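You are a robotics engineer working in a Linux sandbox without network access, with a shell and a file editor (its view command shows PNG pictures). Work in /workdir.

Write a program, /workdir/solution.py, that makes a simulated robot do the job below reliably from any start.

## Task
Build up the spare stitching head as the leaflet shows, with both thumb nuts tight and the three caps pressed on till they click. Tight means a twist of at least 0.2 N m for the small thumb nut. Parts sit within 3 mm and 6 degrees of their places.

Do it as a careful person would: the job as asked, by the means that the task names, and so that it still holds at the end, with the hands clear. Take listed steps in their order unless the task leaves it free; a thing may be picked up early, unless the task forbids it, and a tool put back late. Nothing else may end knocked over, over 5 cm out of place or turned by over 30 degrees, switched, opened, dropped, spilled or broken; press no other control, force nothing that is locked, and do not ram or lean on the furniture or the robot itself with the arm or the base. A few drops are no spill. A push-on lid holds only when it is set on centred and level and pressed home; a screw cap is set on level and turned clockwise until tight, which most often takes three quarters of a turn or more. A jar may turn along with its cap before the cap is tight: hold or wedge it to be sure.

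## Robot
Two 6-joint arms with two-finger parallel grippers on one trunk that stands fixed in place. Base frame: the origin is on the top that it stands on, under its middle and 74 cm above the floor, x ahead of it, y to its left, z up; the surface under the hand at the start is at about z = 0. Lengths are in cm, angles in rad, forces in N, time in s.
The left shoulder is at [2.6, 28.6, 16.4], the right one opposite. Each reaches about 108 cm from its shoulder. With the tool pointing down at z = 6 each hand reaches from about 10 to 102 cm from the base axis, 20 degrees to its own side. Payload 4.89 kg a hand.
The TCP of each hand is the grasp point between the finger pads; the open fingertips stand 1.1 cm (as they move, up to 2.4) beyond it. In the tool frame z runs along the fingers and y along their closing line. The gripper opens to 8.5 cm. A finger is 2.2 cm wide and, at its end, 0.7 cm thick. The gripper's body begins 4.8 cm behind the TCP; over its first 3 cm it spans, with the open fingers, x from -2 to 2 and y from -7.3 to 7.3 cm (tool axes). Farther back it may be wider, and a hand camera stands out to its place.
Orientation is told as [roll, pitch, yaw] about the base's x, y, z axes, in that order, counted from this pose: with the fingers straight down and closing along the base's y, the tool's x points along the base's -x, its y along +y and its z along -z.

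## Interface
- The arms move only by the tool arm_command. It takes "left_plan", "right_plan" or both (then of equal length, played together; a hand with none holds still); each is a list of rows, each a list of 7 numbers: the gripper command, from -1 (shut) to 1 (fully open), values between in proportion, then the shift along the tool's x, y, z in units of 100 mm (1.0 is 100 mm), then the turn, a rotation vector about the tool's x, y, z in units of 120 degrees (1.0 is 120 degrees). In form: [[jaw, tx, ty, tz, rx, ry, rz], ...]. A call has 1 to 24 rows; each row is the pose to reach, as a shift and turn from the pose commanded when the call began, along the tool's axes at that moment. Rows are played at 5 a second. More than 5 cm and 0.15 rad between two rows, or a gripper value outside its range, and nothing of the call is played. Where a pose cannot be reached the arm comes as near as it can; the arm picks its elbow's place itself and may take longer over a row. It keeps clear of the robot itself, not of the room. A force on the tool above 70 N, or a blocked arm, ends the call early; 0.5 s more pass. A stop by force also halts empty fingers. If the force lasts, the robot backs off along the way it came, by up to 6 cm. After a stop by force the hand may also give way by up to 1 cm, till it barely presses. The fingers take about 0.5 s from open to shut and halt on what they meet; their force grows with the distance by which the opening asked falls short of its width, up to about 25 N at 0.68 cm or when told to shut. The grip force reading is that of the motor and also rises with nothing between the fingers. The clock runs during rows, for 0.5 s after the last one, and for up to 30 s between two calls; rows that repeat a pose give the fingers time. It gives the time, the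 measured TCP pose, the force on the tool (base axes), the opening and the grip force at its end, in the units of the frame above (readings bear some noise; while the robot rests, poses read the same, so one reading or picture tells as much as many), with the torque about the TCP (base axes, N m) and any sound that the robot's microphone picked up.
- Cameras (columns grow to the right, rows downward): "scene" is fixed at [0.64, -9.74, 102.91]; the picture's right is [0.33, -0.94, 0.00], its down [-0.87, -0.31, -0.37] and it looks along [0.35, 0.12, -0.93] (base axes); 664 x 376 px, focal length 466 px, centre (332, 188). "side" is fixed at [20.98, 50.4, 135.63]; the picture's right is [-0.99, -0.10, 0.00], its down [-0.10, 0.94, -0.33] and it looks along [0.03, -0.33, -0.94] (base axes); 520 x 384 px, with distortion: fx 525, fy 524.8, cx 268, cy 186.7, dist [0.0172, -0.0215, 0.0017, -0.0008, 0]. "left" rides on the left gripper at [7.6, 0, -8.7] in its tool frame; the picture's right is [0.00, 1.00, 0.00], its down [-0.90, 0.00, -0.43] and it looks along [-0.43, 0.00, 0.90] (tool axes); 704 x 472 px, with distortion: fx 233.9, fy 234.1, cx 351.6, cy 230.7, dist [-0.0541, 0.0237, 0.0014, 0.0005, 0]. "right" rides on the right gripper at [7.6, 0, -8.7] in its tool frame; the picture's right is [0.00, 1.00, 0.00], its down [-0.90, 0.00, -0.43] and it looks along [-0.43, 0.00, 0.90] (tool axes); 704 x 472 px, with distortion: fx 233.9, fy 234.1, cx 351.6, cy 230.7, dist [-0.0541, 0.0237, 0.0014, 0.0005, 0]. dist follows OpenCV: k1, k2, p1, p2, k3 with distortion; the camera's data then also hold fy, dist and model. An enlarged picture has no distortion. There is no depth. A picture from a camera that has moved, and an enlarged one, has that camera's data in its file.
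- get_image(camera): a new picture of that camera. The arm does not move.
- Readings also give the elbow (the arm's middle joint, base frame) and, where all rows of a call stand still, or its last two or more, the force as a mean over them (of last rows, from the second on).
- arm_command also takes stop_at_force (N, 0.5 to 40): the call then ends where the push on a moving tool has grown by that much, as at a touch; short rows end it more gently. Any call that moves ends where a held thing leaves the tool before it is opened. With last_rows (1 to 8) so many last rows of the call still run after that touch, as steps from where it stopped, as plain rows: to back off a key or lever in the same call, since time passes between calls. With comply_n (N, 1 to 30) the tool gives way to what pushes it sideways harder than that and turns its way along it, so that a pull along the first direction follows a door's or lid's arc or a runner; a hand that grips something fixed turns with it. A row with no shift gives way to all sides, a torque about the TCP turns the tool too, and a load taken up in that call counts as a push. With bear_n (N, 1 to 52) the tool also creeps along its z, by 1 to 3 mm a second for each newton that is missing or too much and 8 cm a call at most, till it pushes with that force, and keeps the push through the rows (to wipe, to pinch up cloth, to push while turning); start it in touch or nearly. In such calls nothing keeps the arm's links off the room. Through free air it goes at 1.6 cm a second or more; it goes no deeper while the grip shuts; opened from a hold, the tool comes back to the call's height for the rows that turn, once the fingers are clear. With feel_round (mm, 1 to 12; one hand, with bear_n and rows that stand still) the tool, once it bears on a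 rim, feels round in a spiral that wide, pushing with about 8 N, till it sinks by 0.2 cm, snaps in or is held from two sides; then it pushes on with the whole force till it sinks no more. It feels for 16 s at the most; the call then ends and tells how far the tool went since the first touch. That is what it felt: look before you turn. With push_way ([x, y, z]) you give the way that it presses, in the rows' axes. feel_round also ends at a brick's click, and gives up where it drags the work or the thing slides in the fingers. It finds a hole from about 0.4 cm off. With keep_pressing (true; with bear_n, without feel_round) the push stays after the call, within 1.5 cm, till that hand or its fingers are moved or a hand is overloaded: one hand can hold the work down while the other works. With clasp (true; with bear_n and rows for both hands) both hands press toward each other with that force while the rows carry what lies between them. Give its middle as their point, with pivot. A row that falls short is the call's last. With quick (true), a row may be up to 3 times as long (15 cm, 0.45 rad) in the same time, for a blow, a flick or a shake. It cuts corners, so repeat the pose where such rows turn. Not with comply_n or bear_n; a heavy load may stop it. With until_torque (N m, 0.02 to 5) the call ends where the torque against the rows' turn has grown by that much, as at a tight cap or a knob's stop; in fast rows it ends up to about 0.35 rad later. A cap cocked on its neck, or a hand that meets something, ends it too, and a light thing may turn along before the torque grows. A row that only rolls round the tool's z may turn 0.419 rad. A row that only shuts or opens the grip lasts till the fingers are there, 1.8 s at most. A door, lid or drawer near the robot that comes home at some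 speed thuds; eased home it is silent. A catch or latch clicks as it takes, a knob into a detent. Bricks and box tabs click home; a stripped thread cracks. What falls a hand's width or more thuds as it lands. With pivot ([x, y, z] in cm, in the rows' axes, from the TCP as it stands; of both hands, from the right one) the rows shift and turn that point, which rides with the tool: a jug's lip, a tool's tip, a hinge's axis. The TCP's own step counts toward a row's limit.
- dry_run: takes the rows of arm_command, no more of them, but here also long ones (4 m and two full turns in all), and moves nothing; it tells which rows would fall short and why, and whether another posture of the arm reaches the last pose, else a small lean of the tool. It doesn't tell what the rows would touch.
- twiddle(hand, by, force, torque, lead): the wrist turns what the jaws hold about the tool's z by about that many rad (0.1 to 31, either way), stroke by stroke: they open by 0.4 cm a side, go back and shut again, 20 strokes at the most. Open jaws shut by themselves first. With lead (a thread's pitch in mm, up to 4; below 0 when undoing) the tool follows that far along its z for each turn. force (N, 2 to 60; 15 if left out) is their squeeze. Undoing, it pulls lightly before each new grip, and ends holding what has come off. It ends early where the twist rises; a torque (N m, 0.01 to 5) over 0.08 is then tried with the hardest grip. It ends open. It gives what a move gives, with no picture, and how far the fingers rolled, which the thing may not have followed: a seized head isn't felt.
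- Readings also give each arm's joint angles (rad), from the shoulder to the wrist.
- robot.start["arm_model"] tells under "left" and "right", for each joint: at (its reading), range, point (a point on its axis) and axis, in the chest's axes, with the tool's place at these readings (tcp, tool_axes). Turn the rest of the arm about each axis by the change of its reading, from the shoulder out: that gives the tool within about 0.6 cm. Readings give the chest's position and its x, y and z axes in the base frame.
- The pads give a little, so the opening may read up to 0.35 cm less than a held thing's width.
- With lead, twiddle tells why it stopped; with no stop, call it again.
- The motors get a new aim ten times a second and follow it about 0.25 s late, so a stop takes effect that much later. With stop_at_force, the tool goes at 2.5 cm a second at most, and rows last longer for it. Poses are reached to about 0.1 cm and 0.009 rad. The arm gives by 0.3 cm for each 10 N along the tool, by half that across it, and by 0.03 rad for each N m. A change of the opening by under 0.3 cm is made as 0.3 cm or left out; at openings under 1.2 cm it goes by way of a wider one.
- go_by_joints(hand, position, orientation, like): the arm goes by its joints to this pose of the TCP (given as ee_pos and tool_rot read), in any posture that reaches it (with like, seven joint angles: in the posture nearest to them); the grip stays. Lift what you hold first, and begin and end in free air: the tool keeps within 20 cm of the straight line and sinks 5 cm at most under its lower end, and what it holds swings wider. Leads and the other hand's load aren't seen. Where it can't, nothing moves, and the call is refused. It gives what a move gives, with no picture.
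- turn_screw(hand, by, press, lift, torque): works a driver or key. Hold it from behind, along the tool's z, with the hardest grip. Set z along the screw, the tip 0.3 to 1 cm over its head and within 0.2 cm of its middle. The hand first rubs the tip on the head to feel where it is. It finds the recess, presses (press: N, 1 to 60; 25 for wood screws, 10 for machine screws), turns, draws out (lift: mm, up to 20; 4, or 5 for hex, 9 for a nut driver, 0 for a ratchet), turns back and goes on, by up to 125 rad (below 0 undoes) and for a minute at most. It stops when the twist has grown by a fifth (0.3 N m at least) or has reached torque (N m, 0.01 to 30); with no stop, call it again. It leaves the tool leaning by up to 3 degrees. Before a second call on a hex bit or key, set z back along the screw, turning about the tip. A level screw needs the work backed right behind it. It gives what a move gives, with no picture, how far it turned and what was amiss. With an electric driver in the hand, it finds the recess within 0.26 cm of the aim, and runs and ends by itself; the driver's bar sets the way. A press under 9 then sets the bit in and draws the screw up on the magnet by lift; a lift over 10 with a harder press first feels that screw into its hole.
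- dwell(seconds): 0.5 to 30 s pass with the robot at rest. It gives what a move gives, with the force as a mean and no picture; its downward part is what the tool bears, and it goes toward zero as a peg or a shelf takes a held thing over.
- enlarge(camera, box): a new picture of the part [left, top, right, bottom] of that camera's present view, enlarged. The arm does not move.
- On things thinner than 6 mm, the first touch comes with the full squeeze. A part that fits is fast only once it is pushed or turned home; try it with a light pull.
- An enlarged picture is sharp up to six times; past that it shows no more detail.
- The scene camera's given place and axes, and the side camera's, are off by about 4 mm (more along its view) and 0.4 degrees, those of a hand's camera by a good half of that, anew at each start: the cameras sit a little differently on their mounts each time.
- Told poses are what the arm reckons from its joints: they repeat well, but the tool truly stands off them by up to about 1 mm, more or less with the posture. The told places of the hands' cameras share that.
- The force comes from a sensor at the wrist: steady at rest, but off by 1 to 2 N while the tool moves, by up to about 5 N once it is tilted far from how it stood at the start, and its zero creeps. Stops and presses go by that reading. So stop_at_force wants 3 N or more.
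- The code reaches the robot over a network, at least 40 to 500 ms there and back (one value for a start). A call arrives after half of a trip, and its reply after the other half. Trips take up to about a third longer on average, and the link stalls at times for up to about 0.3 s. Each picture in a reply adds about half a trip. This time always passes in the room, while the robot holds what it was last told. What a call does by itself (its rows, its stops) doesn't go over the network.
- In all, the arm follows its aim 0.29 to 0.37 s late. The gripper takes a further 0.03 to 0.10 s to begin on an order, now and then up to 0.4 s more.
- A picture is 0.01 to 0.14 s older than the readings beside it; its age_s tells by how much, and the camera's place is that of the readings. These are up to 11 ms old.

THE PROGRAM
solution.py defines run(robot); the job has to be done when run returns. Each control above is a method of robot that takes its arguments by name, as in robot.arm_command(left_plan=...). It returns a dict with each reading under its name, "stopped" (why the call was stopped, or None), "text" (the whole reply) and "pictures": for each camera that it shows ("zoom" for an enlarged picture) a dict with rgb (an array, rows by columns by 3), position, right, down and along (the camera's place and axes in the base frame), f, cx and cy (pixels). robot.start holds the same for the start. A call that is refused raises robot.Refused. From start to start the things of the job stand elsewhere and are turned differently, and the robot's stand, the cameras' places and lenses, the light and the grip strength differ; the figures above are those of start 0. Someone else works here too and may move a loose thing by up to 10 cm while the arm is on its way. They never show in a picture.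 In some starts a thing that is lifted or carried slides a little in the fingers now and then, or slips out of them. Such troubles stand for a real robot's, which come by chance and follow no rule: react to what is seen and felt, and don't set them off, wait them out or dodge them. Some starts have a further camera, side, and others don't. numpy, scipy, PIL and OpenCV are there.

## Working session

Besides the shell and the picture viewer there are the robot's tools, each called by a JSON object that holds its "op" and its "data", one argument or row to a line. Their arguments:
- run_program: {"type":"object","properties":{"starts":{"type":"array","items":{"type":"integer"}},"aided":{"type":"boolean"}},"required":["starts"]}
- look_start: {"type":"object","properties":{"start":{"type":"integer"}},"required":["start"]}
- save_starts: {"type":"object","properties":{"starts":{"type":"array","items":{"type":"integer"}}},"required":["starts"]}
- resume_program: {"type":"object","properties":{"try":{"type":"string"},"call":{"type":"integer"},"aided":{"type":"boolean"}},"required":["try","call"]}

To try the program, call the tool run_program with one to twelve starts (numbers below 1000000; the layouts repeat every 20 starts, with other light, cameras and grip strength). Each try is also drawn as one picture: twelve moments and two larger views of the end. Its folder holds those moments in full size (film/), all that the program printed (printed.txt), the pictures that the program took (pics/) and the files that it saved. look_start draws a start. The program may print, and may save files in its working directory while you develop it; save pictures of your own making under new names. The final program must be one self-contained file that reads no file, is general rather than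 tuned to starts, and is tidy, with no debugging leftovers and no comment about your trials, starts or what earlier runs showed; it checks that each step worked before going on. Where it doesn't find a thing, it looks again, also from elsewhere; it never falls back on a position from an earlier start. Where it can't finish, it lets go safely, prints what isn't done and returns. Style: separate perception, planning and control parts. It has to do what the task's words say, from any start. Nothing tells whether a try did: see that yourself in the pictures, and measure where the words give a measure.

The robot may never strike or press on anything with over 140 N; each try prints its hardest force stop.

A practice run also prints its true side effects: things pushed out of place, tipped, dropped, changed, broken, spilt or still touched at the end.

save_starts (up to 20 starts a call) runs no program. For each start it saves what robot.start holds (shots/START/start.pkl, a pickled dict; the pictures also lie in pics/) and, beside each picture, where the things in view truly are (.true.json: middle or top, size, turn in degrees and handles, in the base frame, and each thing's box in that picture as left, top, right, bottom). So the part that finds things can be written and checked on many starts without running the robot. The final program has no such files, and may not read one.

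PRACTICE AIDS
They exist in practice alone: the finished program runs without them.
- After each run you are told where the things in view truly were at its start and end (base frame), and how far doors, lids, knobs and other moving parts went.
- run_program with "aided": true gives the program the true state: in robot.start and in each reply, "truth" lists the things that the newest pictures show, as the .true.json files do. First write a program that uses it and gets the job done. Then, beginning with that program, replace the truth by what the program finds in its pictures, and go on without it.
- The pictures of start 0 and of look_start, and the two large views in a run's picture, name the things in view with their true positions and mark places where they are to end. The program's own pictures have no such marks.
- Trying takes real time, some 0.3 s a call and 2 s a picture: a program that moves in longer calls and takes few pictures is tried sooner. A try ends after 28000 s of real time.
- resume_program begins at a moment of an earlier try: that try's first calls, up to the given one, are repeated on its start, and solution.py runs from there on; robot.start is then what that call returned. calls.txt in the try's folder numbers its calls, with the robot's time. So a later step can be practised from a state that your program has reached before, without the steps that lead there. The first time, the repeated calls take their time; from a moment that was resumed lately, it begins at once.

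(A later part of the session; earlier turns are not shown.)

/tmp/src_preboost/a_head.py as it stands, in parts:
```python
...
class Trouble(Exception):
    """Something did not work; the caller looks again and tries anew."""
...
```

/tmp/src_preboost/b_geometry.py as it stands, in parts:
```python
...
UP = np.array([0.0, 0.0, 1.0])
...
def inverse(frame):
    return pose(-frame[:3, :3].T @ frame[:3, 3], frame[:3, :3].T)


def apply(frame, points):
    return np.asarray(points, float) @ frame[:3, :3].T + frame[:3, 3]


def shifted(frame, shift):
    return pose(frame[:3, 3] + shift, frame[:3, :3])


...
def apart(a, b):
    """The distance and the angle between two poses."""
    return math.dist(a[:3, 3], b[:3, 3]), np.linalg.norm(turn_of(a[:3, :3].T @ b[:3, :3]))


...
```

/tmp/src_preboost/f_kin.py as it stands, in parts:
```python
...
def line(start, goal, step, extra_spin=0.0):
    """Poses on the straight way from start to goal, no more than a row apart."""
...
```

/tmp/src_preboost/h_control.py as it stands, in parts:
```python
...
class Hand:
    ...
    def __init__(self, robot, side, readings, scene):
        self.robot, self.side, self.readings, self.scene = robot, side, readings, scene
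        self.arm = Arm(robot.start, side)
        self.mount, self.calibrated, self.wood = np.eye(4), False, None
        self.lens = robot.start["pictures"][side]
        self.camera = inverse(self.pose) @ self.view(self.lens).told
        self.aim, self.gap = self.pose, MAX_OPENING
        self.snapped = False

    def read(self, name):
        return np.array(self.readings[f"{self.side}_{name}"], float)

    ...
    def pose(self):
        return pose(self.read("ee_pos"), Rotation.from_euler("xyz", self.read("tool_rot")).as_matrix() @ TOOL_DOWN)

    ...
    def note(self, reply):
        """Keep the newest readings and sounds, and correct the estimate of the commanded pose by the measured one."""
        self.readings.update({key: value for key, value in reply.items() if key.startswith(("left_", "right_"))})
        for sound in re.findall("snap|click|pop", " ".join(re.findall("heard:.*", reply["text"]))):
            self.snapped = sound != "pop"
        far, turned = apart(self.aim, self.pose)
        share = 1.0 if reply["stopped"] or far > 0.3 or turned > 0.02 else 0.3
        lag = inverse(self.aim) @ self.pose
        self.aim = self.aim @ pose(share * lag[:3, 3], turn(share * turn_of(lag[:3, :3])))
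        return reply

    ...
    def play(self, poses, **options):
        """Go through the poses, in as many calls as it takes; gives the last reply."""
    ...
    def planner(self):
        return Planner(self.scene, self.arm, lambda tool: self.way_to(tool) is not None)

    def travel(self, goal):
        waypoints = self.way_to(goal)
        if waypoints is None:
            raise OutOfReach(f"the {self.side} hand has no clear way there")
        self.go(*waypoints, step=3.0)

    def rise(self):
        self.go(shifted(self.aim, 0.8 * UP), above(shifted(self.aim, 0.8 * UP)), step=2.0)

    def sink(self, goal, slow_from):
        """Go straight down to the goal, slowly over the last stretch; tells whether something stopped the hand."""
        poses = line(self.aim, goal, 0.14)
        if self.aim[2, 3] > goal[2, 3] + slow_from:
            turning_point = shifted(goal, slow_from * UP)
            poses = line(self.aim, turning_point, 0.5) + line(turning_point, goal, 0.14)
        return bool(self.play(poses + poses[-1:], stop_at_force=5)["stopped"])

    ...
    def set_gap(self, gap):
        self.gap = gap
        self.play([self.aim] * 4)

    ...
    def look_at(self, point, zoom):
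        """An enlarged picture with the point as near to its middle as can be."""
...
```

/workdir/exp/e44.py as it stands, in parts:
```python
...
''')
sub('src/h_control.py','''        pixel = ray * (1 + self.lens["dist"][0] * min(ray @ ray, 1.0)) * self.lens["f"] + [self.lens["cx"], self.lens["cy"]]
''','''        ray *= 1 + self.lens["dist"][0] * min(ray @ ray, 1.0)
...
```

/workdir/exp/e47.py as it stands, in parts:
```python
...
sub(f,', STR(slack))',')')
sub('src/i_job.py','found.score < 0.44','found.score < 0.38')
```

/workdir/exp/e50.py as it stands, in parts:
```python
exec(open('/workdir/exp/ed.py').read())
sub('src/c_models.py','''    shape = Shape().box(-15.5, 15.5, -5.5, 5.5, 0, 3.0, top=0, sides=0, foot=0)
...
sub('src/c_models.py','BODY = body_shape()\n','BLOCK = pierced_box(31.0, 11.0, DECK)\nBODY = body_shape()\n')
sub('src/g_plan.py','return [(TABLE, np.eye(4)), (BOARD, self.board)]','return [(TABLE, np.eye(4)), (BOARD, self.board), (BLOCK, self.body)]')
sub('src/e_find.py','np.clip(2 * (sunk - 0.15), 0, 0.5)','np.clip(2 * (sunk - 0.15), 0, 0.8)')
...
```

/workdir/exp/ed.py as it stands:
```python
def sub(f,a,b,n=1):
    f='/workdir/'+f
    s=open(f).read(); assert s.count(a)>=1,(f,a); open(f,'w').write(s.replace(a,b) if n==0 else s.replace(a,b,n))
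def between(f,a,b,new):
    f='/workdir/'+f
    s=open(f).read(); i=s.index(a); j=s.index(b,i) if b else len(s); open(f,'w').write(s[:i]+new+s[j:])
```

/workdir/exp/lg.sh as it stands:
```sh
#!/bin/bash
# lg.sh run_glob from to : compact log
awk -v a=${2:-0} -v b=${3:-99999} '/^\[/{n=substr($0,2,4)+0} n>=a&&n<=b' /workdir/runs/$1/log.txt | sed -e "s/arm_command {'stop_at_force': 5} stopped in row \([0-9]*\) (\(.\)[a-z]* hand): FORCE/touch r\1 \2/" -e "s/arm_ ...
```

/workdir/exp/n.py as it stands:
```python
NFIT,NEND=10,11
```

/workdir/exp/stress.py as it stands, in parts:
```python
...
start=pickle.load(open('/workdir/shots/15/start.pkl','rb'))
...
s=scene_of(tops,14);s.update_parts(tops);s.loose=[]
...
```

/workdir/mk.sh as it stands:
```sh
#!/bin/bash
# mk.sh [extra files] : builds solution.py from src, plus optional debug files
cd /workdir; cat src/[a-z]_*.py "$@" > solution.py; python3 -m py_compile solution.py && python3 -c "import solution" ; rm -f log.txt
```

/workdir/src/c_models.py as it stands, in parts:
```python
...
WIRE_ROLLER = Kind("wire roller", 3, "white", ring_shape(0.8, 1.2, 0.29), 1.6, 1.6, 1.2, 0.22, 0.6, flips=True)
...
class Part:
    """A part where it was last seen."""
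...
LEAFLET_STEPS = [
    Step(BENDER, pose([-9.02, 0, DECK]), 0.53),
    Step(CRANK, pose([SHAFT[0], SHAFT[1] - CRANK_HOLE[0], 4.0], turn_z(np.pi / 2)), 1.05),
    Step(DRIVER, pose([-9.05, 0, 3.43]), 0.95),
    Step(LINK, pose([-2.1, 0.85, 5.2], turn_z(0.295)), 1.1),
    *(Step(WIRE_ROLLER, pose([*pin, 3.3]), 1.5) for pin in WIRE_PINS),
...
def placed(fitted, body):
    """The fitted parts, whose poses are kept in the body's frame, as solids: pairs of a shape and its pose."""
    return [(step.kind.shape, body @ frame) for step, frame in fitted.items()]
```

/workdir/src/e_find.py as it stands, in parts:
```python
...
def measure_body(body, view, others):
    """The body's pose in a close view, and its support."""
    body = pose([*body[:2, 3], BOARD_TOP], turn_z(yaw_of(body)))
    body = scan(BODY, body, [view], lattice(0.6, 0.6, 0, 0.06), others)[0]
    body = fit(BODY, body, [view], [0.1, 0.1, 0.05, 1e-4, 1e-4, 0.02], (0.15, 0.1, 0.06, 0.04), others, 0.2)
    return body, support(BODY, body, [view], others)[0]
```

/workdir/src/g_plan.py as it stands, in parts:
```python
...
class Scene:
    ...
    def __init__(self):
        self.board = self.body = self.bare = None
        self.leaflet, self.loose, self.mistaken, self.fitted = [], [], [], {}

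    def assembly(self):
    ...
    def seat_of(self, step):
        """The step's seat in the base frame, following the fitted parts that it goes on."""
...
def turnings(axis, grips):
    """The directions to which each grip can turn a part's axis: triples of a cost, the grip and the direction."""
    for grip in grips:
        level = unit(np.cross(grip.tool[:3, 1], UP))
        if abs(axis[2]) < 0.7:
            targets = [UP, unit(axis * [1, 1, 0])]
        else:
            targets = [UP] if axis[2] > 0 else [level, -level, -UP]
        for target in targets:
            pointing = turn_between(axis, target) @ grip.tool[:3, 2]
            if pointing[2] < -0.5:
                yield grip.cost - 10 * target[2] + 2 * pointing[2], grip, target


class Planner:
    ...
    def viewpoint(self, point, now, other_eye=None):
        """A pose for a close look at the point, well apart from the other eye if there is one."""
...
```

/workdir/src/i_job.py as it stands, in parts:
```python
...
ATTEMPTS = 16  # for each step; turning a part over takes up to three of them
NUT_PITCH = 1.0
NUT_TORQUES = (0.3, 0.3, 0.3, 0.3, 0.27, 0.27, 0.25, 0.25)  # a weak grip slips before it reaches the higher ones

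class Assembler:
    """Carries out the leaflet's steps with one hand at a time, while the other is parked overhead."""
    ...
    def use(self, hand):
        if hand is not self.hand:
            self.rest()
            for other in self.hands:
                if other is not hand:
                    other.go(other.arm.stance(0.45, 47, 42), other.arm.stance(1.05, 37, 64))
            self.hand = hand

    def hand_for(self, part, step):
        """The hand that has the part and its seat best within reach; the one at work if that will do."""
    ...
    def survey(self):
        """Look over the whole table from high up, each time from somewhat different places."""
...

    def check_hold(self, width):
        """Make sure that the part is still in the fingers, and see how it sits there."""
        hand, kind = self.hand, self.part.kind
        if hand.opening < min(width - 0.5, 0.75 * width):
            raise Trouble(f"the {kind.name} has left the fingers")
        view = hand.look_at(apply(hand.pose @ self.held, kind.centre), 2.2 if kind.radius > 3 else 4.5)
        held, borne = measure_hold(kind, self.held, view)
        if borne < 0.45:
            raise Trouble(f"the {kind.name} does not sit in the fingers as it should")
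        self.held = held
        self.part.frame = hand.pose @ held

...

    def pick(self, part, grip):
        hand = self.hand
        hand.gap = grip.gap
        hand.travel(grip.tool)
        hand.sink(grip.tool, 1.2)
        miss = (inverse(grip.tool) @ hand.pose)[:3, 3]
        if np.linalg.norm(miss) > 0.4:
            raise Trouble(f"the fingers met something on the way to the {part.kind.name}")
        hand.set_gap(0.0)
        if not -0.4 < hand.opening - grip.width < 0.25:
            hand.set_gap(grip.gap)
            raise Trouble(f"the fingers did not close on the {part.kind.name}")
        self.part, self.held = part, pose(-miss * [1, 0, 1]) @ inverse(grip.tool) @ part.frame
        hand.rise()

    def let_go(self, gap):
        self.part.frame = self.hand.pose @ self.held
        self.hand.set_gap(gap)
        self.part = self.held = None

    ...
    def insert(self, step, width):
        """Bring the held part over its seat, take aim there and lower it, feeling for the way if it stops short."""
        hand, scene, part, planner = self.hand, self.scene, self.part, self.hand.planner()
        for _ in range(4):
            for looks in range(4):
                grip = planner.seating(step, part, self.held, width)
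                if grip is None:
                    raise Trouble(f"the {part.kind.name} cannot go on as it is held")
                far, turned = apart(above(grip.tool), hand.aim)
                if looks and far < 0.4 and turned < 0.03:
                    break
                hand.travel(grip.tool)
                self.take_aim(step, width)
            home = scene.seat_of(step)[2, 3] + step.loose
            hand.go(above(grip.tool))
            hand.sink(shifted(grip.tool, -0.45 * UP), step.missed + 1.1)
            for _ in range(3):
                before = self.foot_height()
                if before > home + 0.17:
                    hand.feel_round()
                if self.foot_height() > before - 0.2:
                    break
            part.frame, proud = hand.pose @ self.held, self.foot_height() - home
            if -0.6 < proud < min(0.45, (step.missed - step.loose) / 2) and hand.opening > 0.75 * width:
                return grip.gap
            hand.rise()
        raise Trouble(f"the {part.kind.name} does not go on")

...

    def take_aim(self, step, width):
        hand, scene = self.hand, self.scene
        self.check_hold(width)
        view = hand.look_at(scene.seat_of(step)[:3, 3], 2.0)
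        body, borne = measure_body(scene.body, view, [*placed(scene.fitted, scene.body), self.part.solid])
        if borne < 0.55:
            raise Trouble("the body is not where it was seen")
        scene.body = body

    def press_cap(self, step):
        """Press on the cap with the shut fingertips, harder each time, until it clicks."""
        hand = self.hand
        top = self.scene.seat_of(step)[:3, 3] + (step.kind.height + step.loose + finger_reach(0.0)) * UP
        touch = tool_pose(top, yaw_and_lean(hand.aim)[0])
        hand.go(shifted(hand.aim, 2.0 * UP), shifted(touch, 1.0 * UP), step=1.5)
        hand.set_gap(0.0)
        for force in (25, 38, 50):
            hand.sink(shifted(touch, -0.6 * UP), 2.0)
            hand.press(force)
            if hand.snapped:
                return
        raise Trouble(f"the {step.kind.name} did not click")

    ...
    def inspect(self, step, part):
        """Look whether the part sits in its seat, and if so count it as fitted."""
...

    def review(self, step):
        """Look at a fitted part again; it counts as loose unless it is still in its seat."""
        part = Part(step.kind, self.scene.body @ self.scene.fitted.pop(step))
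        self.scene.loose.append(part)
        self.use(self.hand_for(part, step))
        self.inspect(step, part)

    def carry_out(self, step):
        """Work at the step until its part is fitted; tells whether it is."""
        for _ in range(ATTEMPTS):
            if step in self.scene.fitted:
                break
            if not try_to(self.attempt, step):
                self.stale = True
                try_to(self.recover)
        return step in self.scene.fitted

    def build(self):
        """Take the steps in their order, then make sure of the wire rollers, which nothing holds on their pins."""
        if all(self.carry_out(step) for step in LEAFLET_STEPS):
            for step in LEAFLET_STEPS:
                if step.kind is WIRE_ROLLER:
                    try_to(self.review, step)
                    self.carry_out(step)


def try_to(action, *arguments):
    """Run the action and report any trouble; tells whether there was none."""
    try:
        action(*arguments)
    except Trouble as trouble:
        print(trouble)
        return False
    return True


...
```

```bash
cd /workdir && python3 - <<'E'
exec(open('/workdir/exp/ed.py').read())
sub('src/h_control.py','''        self.snapped = False

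''','''        self.snapped = self.overloaded = False

''')
sub('src/h_control.py','''            self.snapped = sound != "pop"
''','''            self.snapped = sound != "pop"
        self.overloaded |= "passed its limit" in (reply["stopped"] or "")
''')
sub('src/h_control.py','''    def rise(self):
''','''    def tug(self):
        """Lift a little, ready to stop at a resistance; tells whether the hand came up freely."""
        return not self.play(line(self.aim, shifted(self.aim, 0.8 * UP), 0.3), stop_at_force=25)["stopped"]

    def rise(self):
''')
sub('src/g_plan.py','''self.leaflet, self.loose, self.mistaken, self.fitted = [], [], [], {}
''','''self.leaflet, self.loose, self.fitted = [], [], {}
        self.mistaken, self.tried = [], []  # parts that were not there on a closer look; grips that failed
''')
sub('src/g_plan.py','''        for grip in grips:
            grip.cost += handicap
''','''        for grip in grips:
            likes = [apart(grip.tool, tool) for tool in self.scene.tried]
            grip.cost += handicap + sum(far < 1.0 and turned < 0.3 for far, turned in likes)
''')
between('src/i_job.py','    def pick(self, part, grip):','    def let_go(','''    def pick(self, part, grip):
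        hand, name = self.hand, part.kind.name
        hand.gap = grip.gap
        hand.travel(grip.tool)
        self.scene.tried.append(grip.tool)
        hand.sink(grip.tool, 1.2)
        miss = (inverse(grip.tool) @ hand.pose)[:3, 3]
        if np.linalg.norm(miss) > 0.4:
            raise Trouble(f"the fingers met something on the way to the {name}")
        hand.set_gap(0.0)
        if hand.overloaded or not -0.4 < hand.opening - grip.width < 0.25 or not hand.tug():
            hand.set_gap(grip.gap)
            raise Trouble(f"the fingers did not get the {name} up")
        self.part, self.held = part, pose(-miss * [1, 0, 1]) @ inverse(grip.tool) @ part.frame
        hand.rise()
        self.check_grip(grip.width)
        self.scene.tried.clear()

''')
between('src/i_job.py','    def check_hold(self, width):','        view = hand.look_at(apply(hand.pose @ self.held','''    def check_grip(self, width):
        if self.hand.opening < min(width - 0.5, 0.75 * width):
            raise Trouble(f"the {self.part.kind.name} has left the fingers")

    def check_body(self, point, in_hand=()):
        """Measure the body's pose anew, from over this point of it."""
        scene, view = self.scene, self.hand.look_at(point, 2.0)
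        body, borne = measure_body(scene.body, view, [*placed(scene.fitted, scene.body), *in_hand])
        if borne < 0.55:
            raise Trouble("the body is not where it was seen")
        scene.body = body

    def check_hold(self, width):
        """Make sure that the part is still in the fingers, and see how it sits there."""
        hand, kind = self.hand, self.part.kind
        self.check_grip(width)
''')
between('src/i_job.py','    def take_aim(self, step, width):','    def press_cap(','')
sub('src/i_job.py','''                self.take_aim(step, width)
''','''                self.check_hold(width)
                self.check_body(scene.seat_of(step)[:3, 3], [part.solid])
''')
between('src/i_job.py','    def review(self, step):','def try_to(','''    def review(self, step):
        """Look at a fitted part again; it counts as loose unless it is still in its seat."""
        scene = self.scene
        part = Part(step.kind, scene.body @ scene.fitted[step])
        self.use(self.hand_for(part, step))
        self.hand.travel(self.hand.planner().viewpoint(part.centre, self.hand.aim))
        self.check_body(part.centre)
        del scene.fitted[step]
        scene.loose.append(part)
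        self.inspect(step, part)

    def carry_out(self, step):
        """Work at the step until its part is fitted or proves to be jammed; tells whether it is fitted."""
        jams = 0
        for _ in range(ATTEMPTS):
            if step in self.scene.fitted or jams == JAMS:
                break
            for hand in self.hands:
                hand.overloaded = False
            if not try_to(self.attempt, step):
                self.stale = True
                try_to(self.recover)
            jams += any(hand.overloaded for hand in self.hands)
        return step in self.scene.fitted

    def build(self):
        """Take the steps in their order, then make sure of the wire rollers, which nothing holds on their pins."""
        for step in [*LEAFLET_STEPS, *(step for step in LEAFLET_STEPS if step.kind is WIRE_ROLLER)]:
            if step in self.scene.fitted:
                try_to(self.review, step)
            if not self.carry_out(step):
                return


''')
sub('src/i_job.py','''NUT_PITCH = 1.0
''','''JAMS = 2       # attempts at a step that may end at the robot's force limit
NUT_PITCH = 1.0
''')
E
cat > exp/rev.py <<'E'

_full=run
def run(robot):
    global LEAFLET_STEPS
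    robot.start['pictures']={s:robot.get_image(camera=s)['pictures'][s] for s in('left','right')}
    def build(s):
        s.scene.fitted={st:st.seat for st in LEAFLET_STEPS};s.survey()
        for step in LEAFLET_STEPS[4:7]:
            try_to(s.review, step)
            if not s.carry_out(step): return
    Assembler.build=build
    _full(robot)
E
./mk.sh exp/dbg.py exp/rev.py; awk 'length>120' src/*.py; OMP_NUM_THREADS=1 timeout 200 python3 exp/stress.py 'list(range(12))' | tail -3
```

```text
8 Counter({'fit': 3, 'move-1': 2, 'move-0': 2, 'move0': 1}) time [3.33 5.75 6.43]
```

{"op": "resume_program", "data": {
  "try": "029_start408",
  "call": 631,
  "aided": true
}}

```text
start 408: the program ran to its end; ended at 1699 s after 289 calls; force stops 2, the hardest at 90 N; side effects: none; picture: runs/036_start408/film.png
truly, at the start (base frame, cm): stitching head body middle [32.1, 13.0, 5.0], turned -90.0 degrees; black bender bar middle [52.8, 40.1, 1.9], turned -166.0 degrees; blue driver bar middle [39.3, 38.7, 2.7], turned -109.0 degrees; yellow crank arm middle [45.7, 5.4, 2.6], turned 41.0 degrees; bronze drive link middle [27.1, 40.0, 2.3], turned -90.0 degrees; steel feed roller middle [49.8, -4.7, 1.9], turned -77.0 degrees; steel feed roller middle [46.9, -26.6, 1.9], turned -60.0 degrees; white wire roller middle [40.4, 16.6, 1.8], turned -159.0 degrees; white wire roller middle [53.0, -22.1, 1.8], turned -104.0 degrees; white wire roller middle [38.1, -22.4, 1.8], turned -24.0 degrees; green face plate middle [33.6, 40.0, 2.3], turned -90.0 degrees; wire swivel middle [44.2, 10.4, 2.4], turned -136.0 degrees; red crank cap middle [45.8, 26.5, 1.8], turned -158.0 degrees; black roller cap middle [15.6, 17.4, 0.6], turned -42.0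 degrees; small thumb nut middle [34.3, -16.2, 1.9], turned 80.0 degrees; black roller cap middle [23.9, 7.8, 1.8], turned 134.0 degrees
truly, at the end (base frame, cm): stitching head body middle [33.6, 12.4, 5.0], turned -86.0 degrees; black bender bar middle [33.0, 21.4, 4.9], turned 94.0 degrees; blue driver bar middle [32.9, 21.5, 6.1], turned -86.0 degrees; yellow crank arm middle [34.4, 11.8, 6.6], turned -83.0 degrees; bronze drive link middle [34.3, 14.7, 6.8], turned -68.0 degrees; steel feed roller middle [35.8, 6.6, 5.5], turned -60.0 degrees; steel feed roller middle [32.3, 6.3, 5.5], turned -41.0 degrees; white wire roller middle [34.1, 0.3, 5.2], turned -102.0 degrees; white wire roller middle [35.6, -1.7, 5.1], turned -146.0 degrees; white wire roller middle [35.3, 2.3, 5.1], turned -17.0 degrees; green face plate middle [32.8, 23.4, 6.9], turned -176.0 degrees; wire swivel middle [32.8, 23.4, 7.7], turned -115.0 degrees; red crank cap middle [35.4, 11.9, 7.9], turned -152.0 degrees; black roller cap middle [32.3, 6.3, 6.9], turned -68.0 degrees; small thumb nut middle [36.8, 23.7, 8.0], turned 97.0 degrees; black roller cap middle [35.8, 6.6, 6.9], turned 168.0 degrees
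[71] the wire roller does not sit right yet
[86] the fingers did not get the wire roller up
[124] the fingers did not get the wire roller up
[162] the fingers did not get the wire roller up
[201] the fingers did not get the wire roller up
[241] the fingers did not get the wire roller up
[280] the fingers did not get the wire roller up
[287] not done: wire roller
```

```bash
cd /workdir && echo "NFIT,NEND=15,16" > exp/n.py && ./mk.sh exp/dbg.py exp/n.py exp/res.py && sed -n 712,720p runs/029_start401/calls.txt | cut -c1-80; W=100 exp/lg.sh 029_start401 693 716 | head -5 | cut -c1-100
```

```text
712 1487.1 s arm_command
713 1487.4 s enlarge
714 1487.8 s dry_run
715 1491.5 s arm_command
716 1491.7 s enlarge
717 1495.7 s dry_run
718 1496.0 s dry_run
719 1500.6 s arm_command
720 1500.8 s enlarge
[ 693] arm_command {} stopped in row 6 (left hand): the held thing left the tool
[ 693] >> the left hand did not get there: stopped in row 6 (left hand): the held thing left the too
[ 716] setting [37.02 13.02] [31.94 13.05 1.21] 0.89
[ 716] survey body [31.94 13.05 1.21] -90 leaf [(array([54.74, 15.44]), array([-21.39, 20.46]))] 
swivel's holder 46.5,14.1 0.77 t20; wire swivel 50.7,29.3 0.45 t179
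```

{"op": "resume_program", "data": {
  "try": "029_start401",
  "call": 696,
  "aided": true
}}

```text
start 401: the program ran to its end; ended at 2068 s after 361 calls; force stops 0; side effects: none; picture: runs/037_start401/film.png
truly, at the start (base frame, cm): stitching head body middle [32.1, 13.0, 5.0], turned -90.0 degrees; black bender bar middle [51.1, 43.0, 1.9], turned 177.0 degrees; blue driver bar middle [39.9, 46.4, 2.7], turned 78.0 degrees; yellow crank arm middle [41.6, 10.3, 2.6], turned 1.0 degrees; bronze drive link middle [27.1, 40.0, 2.3], turned -90.0 degrees; steel feed roller middle [48.7, -5.0, 1.9], turned 69.0 degrees; steel feed roller middle [37.7, -19.3, 1.9], turned -87.0 degrees; white wire roller middle [48.8, 2.4, 1.8], turned -25.0 degrees; white wire roller middle [48.8, -9.6, 1.8], turned -1.0 degrees; white wire roller middle [52.5, -13.7, 1.8], turned -129.0 degrees; green face plate middle [33.6, 40.0, 2.3], turned -90.0 degrees; wire swivel middle [50.3, 32.7, 2.4], turned 120.0 degrees; red crank cap middle [40.1, -4.8, 1.8], turned 147.0 degrees; black roller cap middle [13.5, 8.5, 0.6], turned -158.0 degrees; small thumb nut middle [33.7, -6.3, 1.9], turned 39.0 degrees; black roller cap middle [17.2, 9.0, 0.6], turned 129.0 degrees
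truly, at the end (base frame, cm): stitching head body middle [32.1, 13.0, 5.0], turned -90.0 degrees; black bender bar middle [32.1, 22.0, 4.9], turned -90.0 degrees; blue driver bar middle [32.0, 21.9, 6.1], turned -90.0 degrees; yellow crank arm middle [32.8, 12.3, 6.6], turned -90.0 degrees; bronze drive link middle [32.9, 15.1, 6.8], turned -71.0 degrees; steel feed roller middle [33.9, 7.0, 5.5], turned 84.0 degrees; steel feed roller middle [30.4, 7.0, 5.5], turned -88.0 degrees; white wire roller middle [31.2, 0.8, 5.1], turned 35.0 degrees; white wire roller middle [33.0, 2.8, 5.1], turned 14.0 degrees; white wire roller middle [33.0, -1.2, 5.1], turned -174.0 degrees; green face plate middle [32.1, 24.0, 6.9], turned 180.0 degrees; wire swivel middle [32.1, 24.0, 7.7], turned 74.0 degrees; red crank cap middle [33.8, 12.3, 7.9], turned 162.0 degrees; black roller cap middle [33.9, 7.0, 6.9], turned -171.0 degrees; small thumb nut middle [36.1, 24.0, 8.0], turned 70.0 degrees; black roller cap middle [30.4, 7.0, 6.9], turned 85.0 degrees
[359] the stitching head is built up
```

```bash
cd /workdir && W=150 exp/lg.sh 037_start401 50 400 | grep -v '^\[.*dry\|setting\|survey body\|touch' | cut -c1-150
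```

```text
[ 59] calibrate 0.88 [32.16 13.08 1.2 ] [0.04 0.14 0.18] [-0.07 -0.12 -0.05]
swivel's holder 46.5,14.1 0.81 t2; wire swivel 50.4,29.9 0.58 t103
[ 67] locate wire swivel [50.56 30.02 2.09] moved [ 0.17 0.12 -0.05] tilt 103 score 0.65
[ 76] picked right gap 3.8 cost -1.59 lean 0 op 2.52 F 32.2 held [ 0.04 -0. 1.88]
[ 83] put down [44.2 -5.13] [ 0.07 -1. -0. ]
[ 91] locate wire swivel [44.25 -5.99 2.16] moved [-0.21 -0.52 -0.04] tilt 103 score 0.68
[ 100] picked right gap 3.8 cost -1.65 lean 0 op 2.55 F 33.5 held [-0.07 0. 1.91]
[ 107] put down [44.09 -7.37] [ 0.65 -0.76 -0. ]
[ 115] locate wire swivel [44.61 -7.87 2.08] moved [ 0.17 -0.22 -0.12] tilt 102 score 0.65
[ 124] picked right gap 3.8 cost -1.64 lean 0 op 2.55 F 32.7 held [-0.04 0. 1.94]
[ 131] put down [44.12 -7.3 ] [ 0.64 -0.77 -0. ]
[ 139] locate wire swivel [44.63 -7.82 2.06] moved [ 0.18 -0.23 -0.14] tilt 102 score 0.66
[ 148] picked right gap 3.8 cost -1.64 lean 0 op 2.52 F 32.9 held [-0.02 0. 1.96]
[ 155] put down [44.1 -7.26] [ 0.64 -0.77 -0. ]
[ 163] locate wire swivel [44.53 -7.78 2.14] moved [ 0.12 -0.24 -0.06] tilt 102 score 0.66
[ 172] picked right gap 3.8 cost -1.64 lean 0 op 2.4 F 33.7 held [ 0.02 -0. 1.99]
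[ 179] put down [44.13 -7.31] [ 0.64 -0.77 -0. ]
[ 187] locate wire swivel [44.71 -7.98 2.17] moved [ 0.31 -0.39 -0.03] tilt 102 score 0.64
[ 196] picked right gap 3.8 cost -1.64 lean 0 op 2.55 F 32.5 held [0.03 0. 1.92]
[ 203] put down [44.12 -7.31] [ 0.63 -0.78 -0. ]
[ 211] locate wire swivel [44.57 -7.85 2.16] moved [ 0.19 -0.25 -0.04] tilt 103 score 0.63
[ 220] picked right gap 3.8 cost -1.65 lean 0 op 2.52 F 32.5 held [ 0.02 -0. 1.94]
[ 227] put down [44.08 -7.26] [ 0.63 -0.77 -0. ]
[ 235] locate wire swivel [44.61 -7.83 2.13] moved [ 0.2 -0.2 -0.07] tilt 102 score 0.63
[ 244] picked right gap 3.8 cost -1.64 lean 0 op 2.55 F 32.7 held [-0.01 -0. 1.97]
[ 251] put down [44.06 -7.29] [ 0.64 -0.77 -0. ]
[ 259] locate wire swivel [44.54 -7.81 2.06] moved [ 0.13 -0.22 -0.14] tilt 102 score 0.66
[ 268] picked right gap 3.8 cost -1.65 lean 0 op 2.52 F 32.5 held [ 0.02 -0. 1.95]
[ 272] arm_command {'stop_at_force': 5} stopped in row 1 (right hand): the held thing left the tool
[ 274] put down [44.13 -7.26] [ 0.63 -0.77 -0. ]
[ 282] locate wire swivel [45.26 -8.77 2.15] moved [ 0.88 -1.18 -0.05] tilt 101 score 0.65
[ 291] picked right gap 3.8 cost -1.64 lean 0 op 2.55 F 32.5 held [-0.06 0. 1.89]
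[ 298] put down [44.4 -7.99] [-0.66 0.75 -0. ]
[ 306] locate wire swivel [44.42 -7.47 2.18] moved [-0.01 0.11 -0.02] tilt 91 score 0.46
[ 315] picked right gap 2.8 cost -1.12 lean 56 op 1.32 F 33.3 held [ 0.34 -0. 3.04]
[ 321] put down [42.93 -7.97] [0. 0. 1.]
[ 329] locate wire swivel [44.28 -7.41 2.37] moved [-0.14 0.13 -0.03] tilt 0 score 0.83
[ 338] picked right gap 2.8 cost -1.65 lean 0 op 1.35 F 32.8 held [-0. -0. 2.55]
[ 342] measure_hold [ 0.06 -0.02 0.03] [-0. -0. -0.] 0.86
[ 343] measure_body [-0.02 -0.05 0.01] 0.74
[ 345] inserted [ 0.03 -0.06 0.16]
[ 355] >> fitted the wire swivel is in its place
[ 355] inspect wire swivel [-0.01 0.04 0.07] 0.9 0.73 1852
[ 359] >> the stitching head is built up
```

```bash
cd /workdir && cat exp/stress.py
```

```text
exec(open('/workdir/exp/lib.py').read())
from multiprocessing import Pool
import collections;cv2.setNumThreads(0)
start=pickle.load(open('/workdir/shots/15/start.pkl','rb'))
tops=pk('021_start215','0681_survey')[0]
s=scene_of(tops,14);s.update_parts(tops);s.loose=[]
full=dict(s.fitted)
arms={side:Arm(start,side) for side in('left','right')}
def settle(k,axes,xy):
    f=k.posed(np.array([*xy,4.0]),axes);pts=apply(f,k.shape.skin(0.1))
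    g=np.where(on_board(s.board,pts),BOARD_TOP,0.0)
    return shifted(f,-(pts[:,2]-g).min()*UP)
def one(seed):
    r=np.random.default_rng(seed)
    k=[WIRE_ROLLER,FEED_ROLLER,ROLLER_CAP,NUT,SWIVEL][r.integers(5)]
    n=next(i for i,st in enumerate(LEAFLET_STEPS) if st.kind is k);st=LEAFLET_STEPS[n]
    s.fitted={a:a.seat for a in LEAFLET_STEPS[:n]}
    edge=['front','rear','rearleaf','right'][r.integers(4)]
    bx,by=s.board[:2,3]
    p,out={'front':((bx-16,r.uniform(-25,30)),(-1,0)),'rear':((bx+16,r.uniform(-27,-5)),(1,0)),'rearleaf':((bx+16,r.uniform(0,35)),(1,0)),'right':((r.uniform(24,50),by-42),(0,-1))}[edge]
    out=np.array([*out,0.]);p=np.array([*p,0.]);mode=['flat','down','side','lean','leandown'][r.integers(5)]
    if edge=='rearleaf': out=-out;p=p+out*r.uniform(0,1.5)
    if mode.startswith('lean'):
        if k.width<2 or edge=='rearleaf': return None
        ang=math.asin(min(1,1.2/(k.width*r.uniform(.6,.95))));axes=turn(np.cross(UP,out)*ang)@turn_y(np.pi*(mode=='leandown'))
        best=None
        for d in np.arange(-1,3,.05):
            f=settle(k,axes,(p+out*d)[:2])
            if apply(f,k.skin)[:,2].min()<0.03: break
    else:
        axes=turn_z(r.uniform(0,7))@turn_y({'flat':0,'down':np.pi,'side':np.pi/2}[mode])
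        ext=((k.skin-k.centre)@axes.T@-out).max()
        f=settle(k,axes,(p+out*(ext+0.03+r.uniform(0,1)**2))[:2])
    if k.flips and f[2,2]<-.1: f=k.posed(apply(f,k.centre),f[:3,:3]@turn([np.pi,0,0]))
    part=Part(k,f);s.loose=[part];t=time.process_time();res='NONE'
    for side in arms:
        pl=Planner(s,arms[side],lambda t:True)
        try:
            if pl.plan_fitting(st,part): res='fit'
            else: res='move%.0f'%pl.plan_moving(part)[1][2]
            break
        except OutOfReach: pass
    return k.name,edge,mode,res,time.process_time()-t,part.centre,f[:3,2],seed
with Pool(2) as p: R=list(filter(None,p.map(one,eval(sys.argv[1]),1)))
print(len(R),collections.Counter(x[3] for x in R),'time',np.percentile([x[4] for x in R],[50,90,100]))
for x in sorted((x for x in R if x[3]=='NONE'),key=lambda x:x[:3]): print(*x[:3],*x[5:])
```

```bash
cd /workdir; ls; wc -l src/*; cat mk.sh; cat src/g_plan.py
```

```text
__pycache__
build.sh
data
exp
mk.sh
montage.py
pics
rot.py
runs
shots
solution.py
src
start0
v
   24 src/a_head.py
  208 src/b_geometry.py
  205 src/c_models.py
  234 src/d_fit.py
  288 src/e_find.py
   87 src/f_kin.py
  263 src/g_plan.py
  186 src/h_control.py
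  359 src/i_job.py
 1854 total
#!/bin/bash
# mk.sh [extra files] : builds solution.py from src, plus optional debug files
cd /workdir; cat src/[a-z]_*.py "$@" > solution.py; python3 -m py_compile solution.py && python3 -c "import solution" ; rm -f log.txt


# ======================================================================================
# Planning: what is where, and how to take hold of it
# ======================================================================================

TRAVEL_HEIGHT = 13.5
ROOM_BEHIND, ROOM_TO_THE_RIGHT = 19.5, 23.0   # how far beyond the board's edges the arms may swing


def above(tool):
    return pose([*tool[:2, 3], max(TRAVEL_HEIGHT, tool[2, 3])], tool[:3, :3])


class Scene:
    """What is known of the things on the table."""

    def __init__(self):
        self.board = self.body = self.bare = None
        self.leaflet, self.loose, self.fitted = [], [], {}
        self.mistaken, self.tried = [], []  # parts that were not there on a closer look; grips that failed

    def assembly(self):
        return [(BODY, self.body), *placed(self.fitted, self.body)]

    def floor(self):
        return [(TABLE, np.eye(4)), (BOARD, self.board), (BLOCK, self.body)]

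    def things(self, without):
        return [*self.leaflet, *self.assembly(), *(part.solid for part in self.loose if part is not without)]

    def wanted(self, kind):
        return kind.count - sum(step.kind is kind for step in self.fitted)

    def update_setting(self, tops):
        """Find the board, the body and the leaflet in a survey."""
        board = find_board(tops)
        self.board = self.board if board is None else board
        if self.board is None:
            raise Trouble("the board was not found")
        self.leaflet = find_leaflet(tops, self.board) or self.leaflet
        self.body = find_body(tops, self.board, self.fitted, self.body)

    def update_parts(self, tops):
        """Find the loose parts and the bare stretches of the board in a survey."""
        self.bare = cv2.distanceTransform(np.uint8(~opened(~find_wood(tops), 0.3)), cv2.DIST_L2, 3) * PITCH
        found = [part for top in tops for part in find_parts(top, self, [kind for kind in KINDS if self.wanted(kind)])]
        for part in found:
            part.score *= 0.85 if abs(part.frame[2, 2]) < 0.5 else 1.0
            part.score *= 0.8 ** sum(other.kind is part.kind and math.dist(other.centre, part.centre) < 2.0
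                                     for other in self.mistaken)
        self.loose = []
        for part in sorted(found, key=lambda part: -part.score):
            known = sum(other.kind is part.kind for other in self.loose)
            taken = any(clearance([a.solid], np.array([[*b.centre[:2], a.centre[2]]])) < 0.3
                        for other in self.loose for a, b in ((part, other), (other, part)))
            if part.score > 0.36 and known < self.wanted(part.kind) and not taken:
                self.loose.append(part)

    def seat_of(self, step):
        """The step's seat in the base frame, following the fitted parts that it goes on."""
        frames = {other.kind: frame for other, frame in self.fitted.items()}
        position, yaw = step.seat[:3, 3].copy(), yaw_of(step.seat)
        if step.kind is DRIVER:
            position[1], yaw = frames[BENDER][1, 3], wrapped(yaw_of(frames[BENDER]), np.pi)
        elif step.kind is LINK:
            a, b = apply(frames[DRIVER], [*DRIVER_PIN, 0])[:2], apply(frames[CRANK], [*CRANK_PIN, 0])[:2]
            position[:2], yaw = (a + b) / 2, math.atan2(*(b - a)[::-1])
        elif step.kind is CRANK_CAP:
            position[:2] = apply(frames[CRANK], [*CRANK_PIN, 0])[:2]
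        elif step.kind is SWIVEL:
            position[:2] = frames[PLATE][:2, 3]
        return self.body @ pose(position, turn_z(yaw))

    def admits(self, arm, tool):
        """Whether arm and gripper keep off the table, the leaflet, the walls and the shoulders in this pose."""
        balls = arm.balls(tool)
        if balls is None:
            return False
        if self.board is None:
            return True
        local, radii = apply(inverse(self.board), balls[:, :3]), balls[:, 3]
        return ((local[:, 0] + radii < BOARD_SIZE[0] / 2 + ROOM_BEHIND).all()
                and (radii - local[:, 1] < BOARD_SIZE[1] / 2 + ROOM_TO_THE_RIGHT).all()
                and (local[:, 2] - radii > 10.0).all()
                and clearance(self.leaflet, balls[:, :3], 8.0) > 7.5
                and clearance([*self.leaflet, (SHOULDERS, np.eye(4))], apply(tool, gripper_points(4.0))) > 0.3)

    def free_spots(self, part):
        """Places on the bare board with room to put the part down, the best first."""
        points, room = GRID[::14, ::14].reshape(-1, 3), np.minimum(self.bare[::14, ::14].ravel(), 8.0)
        for other in self.loose:
            if other is not part:
                room = np.minimum(room, np.linalg.norm(points - other.centre, axis=1) - other.kind.radius)
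        handiness = 0.05 * points[:, 0] - 0.08 * np.abs(points[:, 1])
        merit = room + handiness - 0.06 * np.linalg.norm(points - part.centre, axis=1)
        spots = []
        for index in np.argsort(-merit):
            if room[index] > part.kind.width / 2 + 1.5 and all(math.dist(points[index], spot) > 7 for spot in spots):
                spots.append(points[index])
        return spots[:6]


@dataclass
class Grip:
    """A pose of the tool with the fingers round a part."""
    tool: np.ndarray
    width: float
    gap: float
    cost: float


def turnings(axis, grips):
    """The directions to which each grip can turn a part's axis: triples of a cost, the grip and the direction."""
    for grip in grips:
        level = unit(np.cross(grip.tool[:3, 1], UP))
        if abs(axis[2]) < 0.7:
            targets = [UP, unit(axis * [1, 1, 0])]
        else:
            targets = [UP] if axis[2] > 0 else [level, -level, -UP]
        for target in targets:
            pointing = turn_between(axis, target) @ grip.tool[:3, 2]
            if pointing[2] < -0.5:
                yield grip.cost - 10 * target[2] + 2 * pointing[2], grip, target


class Planner:
    """Chooses grips for one arm; confirm asks the robot whether it can reach a pose."""

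    def __init__(self, scene, arm, confirm):
        self.scene, self.arm, self.confirm = scene, arm, confirm
        self.answers = {}

    def reaches(self, tool):
        key = (*tool[:3, 3].round(0), *tool[:3, :3].round(1).ravel())
        if key not in self.answers:
            self.answers[key] = self.confirm(tool)
        return self.answers[key]

    def rate(self, tool, width, part, margins, lifts):
        """The best grip at or a little over this pose in which nothing else is touched; None if there is none."""
        if tool[2, 2] > -0.5 or abs(self.arm.roll(tool)) > 2.8 or not self.scene.admits(self.arm, tool):
            return None
        solids, grips = self.scene.floor() + self.scene.things(part), []
        for margin in margins:
            points = apply(tool, np.vstack([gripper_points(width), gripper_points(width + margin)]))
            lift = next((lift for lift in lifts if clearance(solids, points + lift * UP, 0.1) > 0.06), None)
            if lift is not None:
                room = clearance(solids, points + (lift + 0.45) * UP, 0.55)
                cost = 2 * lift - 3 * min(room, margin / 2 + 0.15) + 0.1 * self.arm.roll(tool) ** 2
                grips.append(Grip(shifted(tool, lift * UP), width, width + margin, cost))
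                if room > 0.5:
                    break
        return min(grips, key=lambda grip: grip.cost, default=None)

    def ranked(self, choices, part, margins, lifts, handicap=0.0):
        grips = list(filter(None, (self.rate(tool, width, part, margins, lifts) for tool, width in choices)))
        for grip in grips:
            likes = [apart(grip.tool, tool) for tool in self.scene.tried]
            grip.cost += handicap + sum(far < 1.0 and turned < 0.3 for far, turned in likes)
        return sorted(grips, key=lambda grip: grip.cost)

    def first_reached(self, grips):
        return next((grip for grip in grips if self.reaches(grip.tool)), None)

    def square_grips(self, part):
        """Grips with the fingers along the part's own upright, as it has to be held to go on; off centre if need be."""
        kind, grips = part.kind, []
        spins = np.arange(24) * np.pi / 12 if kind.round else (0, np.pi)
        depth = [0, 0, kind.tip + finger_reach(kind.width)]
        for aside in (0.0, 0.35, 0.7) if kind.radius < 3 else (0.0, 0.7, 1.4):
            choices = [(part.frame @ pose(depth, turn_z(spin) @ TOOL_DOWN) @ pose([x, 0, 0]), kind.width)
                       for spin in spins for x in {aside, -aside}]
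            grips += self.ranked(choices, part, (1.4, 0.8, 0.5), (0.0, 0.12, 0.24), aside)
            if sum(grip.cost < -0.9 for grip in grips) > len(spins) / 4:
                break
        return sorted(grips, key=lambda grip: grip.cost)

    def slanted_grips(self, part):
        """Grips with the tool leaning, so that it can turn a round part over or get at a part in a corner.

        Where there is little room, they are off centre, or askew so that the closing fingers swing the part round.
        """
        kind, grips = part.kind, []
        axis = part.frame[:3, 2 if kind.round else 0]
        azimuths = math.atan2(axis[1], axis[0]) + np.array([0, np.pi])
        if abs(axis[2]) > 0.98:
            azimuths = yaw_of(self.scene.board) + np.arange(12) * np.pi / 6
        ways = [(apply(part.frame, [0, 0, kind.waist or kind.tip + 0.4]), azimuth, lean, kind.width)
                for azimuth in azimuths for lean in (0.0, 0.3, -0.3, 0.6, -0.6, 0.97, -0.97)]
        if kind.round and abs(axis[2]) < 0.3:
            ways += [(part.centre, azimuth + np.pi / 2, lean, kind.height)
                     for azimuth in azimuths for lean in (0.0, 0.3, -0.3)]
        for aside, askew in ((0.0, 0.0), (0.35, 0.0), (0.7, 0.0), (0.5, 0.35), (0.5, 0.7)):
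            if sum(grip.cost < -0.9 for grip in grips) > len(ways) / 4 or askew and grips:
                break
            choices = [(pose(point, turn_z(azimuth + skew) @ turn_y(lean) @ TOOL_DOWN)
                        @ pose([x, 0, (0.3 if lean else 0.45) - finger_reach(width)]), width)
                       for point, azimuth, lean, width in ways for x in {aside, -aside} for skew in {askew, -askew}]
            grips += self.ranked(choices, part, (1.4,) if askew else (1.4, 0.8, 0.5), np.arange(4) * 0.12, 1.5 * aside)
        return grips

    def seating(self, step, part, held, width):
        """The tool's pose that brings the part, held so, into the step's seat; None if there is no room."""
        kind, seat = step.kind, self.scene.seat_of(step)
        if kind.round:
            first = -yaw_of(seat @ inverse(held)) + yaw_of(self.scene.body)
            spins = first + np.arange(24) * np.pi / 12
        else:
            spins = (0, np.pi)[:2 - kind.keyed]
        choices = [(seat @ pose(axes=turn_z(spin)) @ inverse(held), width) for spin in spins]
        return self.first_reached(self.ranked(choices, part, (0.9, 0.6), (0.0, 0.1, 0.2, 0.3, 0.4)))

    def laying(self, part, held, width, axis):
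        """The tool's pose that puts the part on a free spot, with its axis turned to the given direction."""
        kind = part.kind
        axes = turn_between(part.frame[:3, 2], axis) @ part.frame[:3, :3]
        for spot in self.scene.free_spots(part):
            centre = spot + UP * kind.rest_height(axes)
            frames = [kind.posed(centre, turn_z(yaw) @ axes) for yaw in np.arange(12) * np.pi / 6]
            frames = [frame for frame in frames if clearance(self.scene.things(part), apply(frame, kind.skin)) > 0.8
                      and on_board(self.scene.board, apply(frame, kind.skin), 0.5).all()]
            choices = [(frame @ inverse(held), width) for frame in frames]
            grip = self.first_reached(self.ranked(choices, part, (1.0,), np.arange(7) * 0.12))
            if grip:
                return grip
        return None

    def plan_fitting(self, step, part):
        """A grip from which the part can go straight to its seat."""
        for grip in self.square_grips(part):
            if self.reaches(grip.tool):
                if self.seating(step, part, inverse(grip.tool) @ part.frame, grip.width):
                    return grip
                if part.kind.round:
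                    break
        return None

    def plan_moving(self, part):
        """A grip and the direction for the part's axis that leave it on a free spot, as near to upright as can be."""
        square, slanted = self.square_grips(part), self.slanted_grips(part)
        tumbled = part.kind.round and part.frame[2, 2] < 0.98
        for grips in [square + slanted] if tumbled else [square, slanted]:
            for _, grip, target in sorted(turnings(part.frame[:3, 2], grips), key=lambda way: way[0]):
                if self.reaches(grip.tool) and self.laying(part, inverse(grip.tool) @ part.frame, grip.width, target):
                    return grip, target
        raise OutOfReach(f"no way to take hold of the {part.kind.name}")

    def viewpoint(self, point, now, other_eye=None):
        """A pose for a close look at the point, well apart from the other eye if there is one."""
        choices = []
        for yaw in yaw_and_lean(now)[0] + np.arange(12) * np.pi / 6:
            for aside, cost in (((0, 0, 0), 0.0), ((0, 4, 0), 1.2), ((0, -4, 0), 1.2), ((5, 0, 0), 2.5)):
                tool = tool_pose([*point[:2], max(TRAVEL_HEIGHT, point[2] + 8)], yaw) @ pose(aside)
                eye = apply(tool, CAMERA_PLACE)
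                distinct = other_eye is None or math.dist(eye, other_eye) > 9.0
                if distinct and abs(self.arm.roll(tool)) < 2.8 and self.scene.admits(self.arm, tool):
                    blind = ROBOT.hides(point[None], eye, 1.0)[0]
                    choices.append((cost + 8 * blind + apart(tool, now)[1] + 0.3 * self.arm.roll(tool) ** 2, tool))
        for _, tool in sorted(choices, key=lambda choice: choice[0]):
            if self.reaches(tool):
                return tool
        raise OutOfReach("no way to look there")
```

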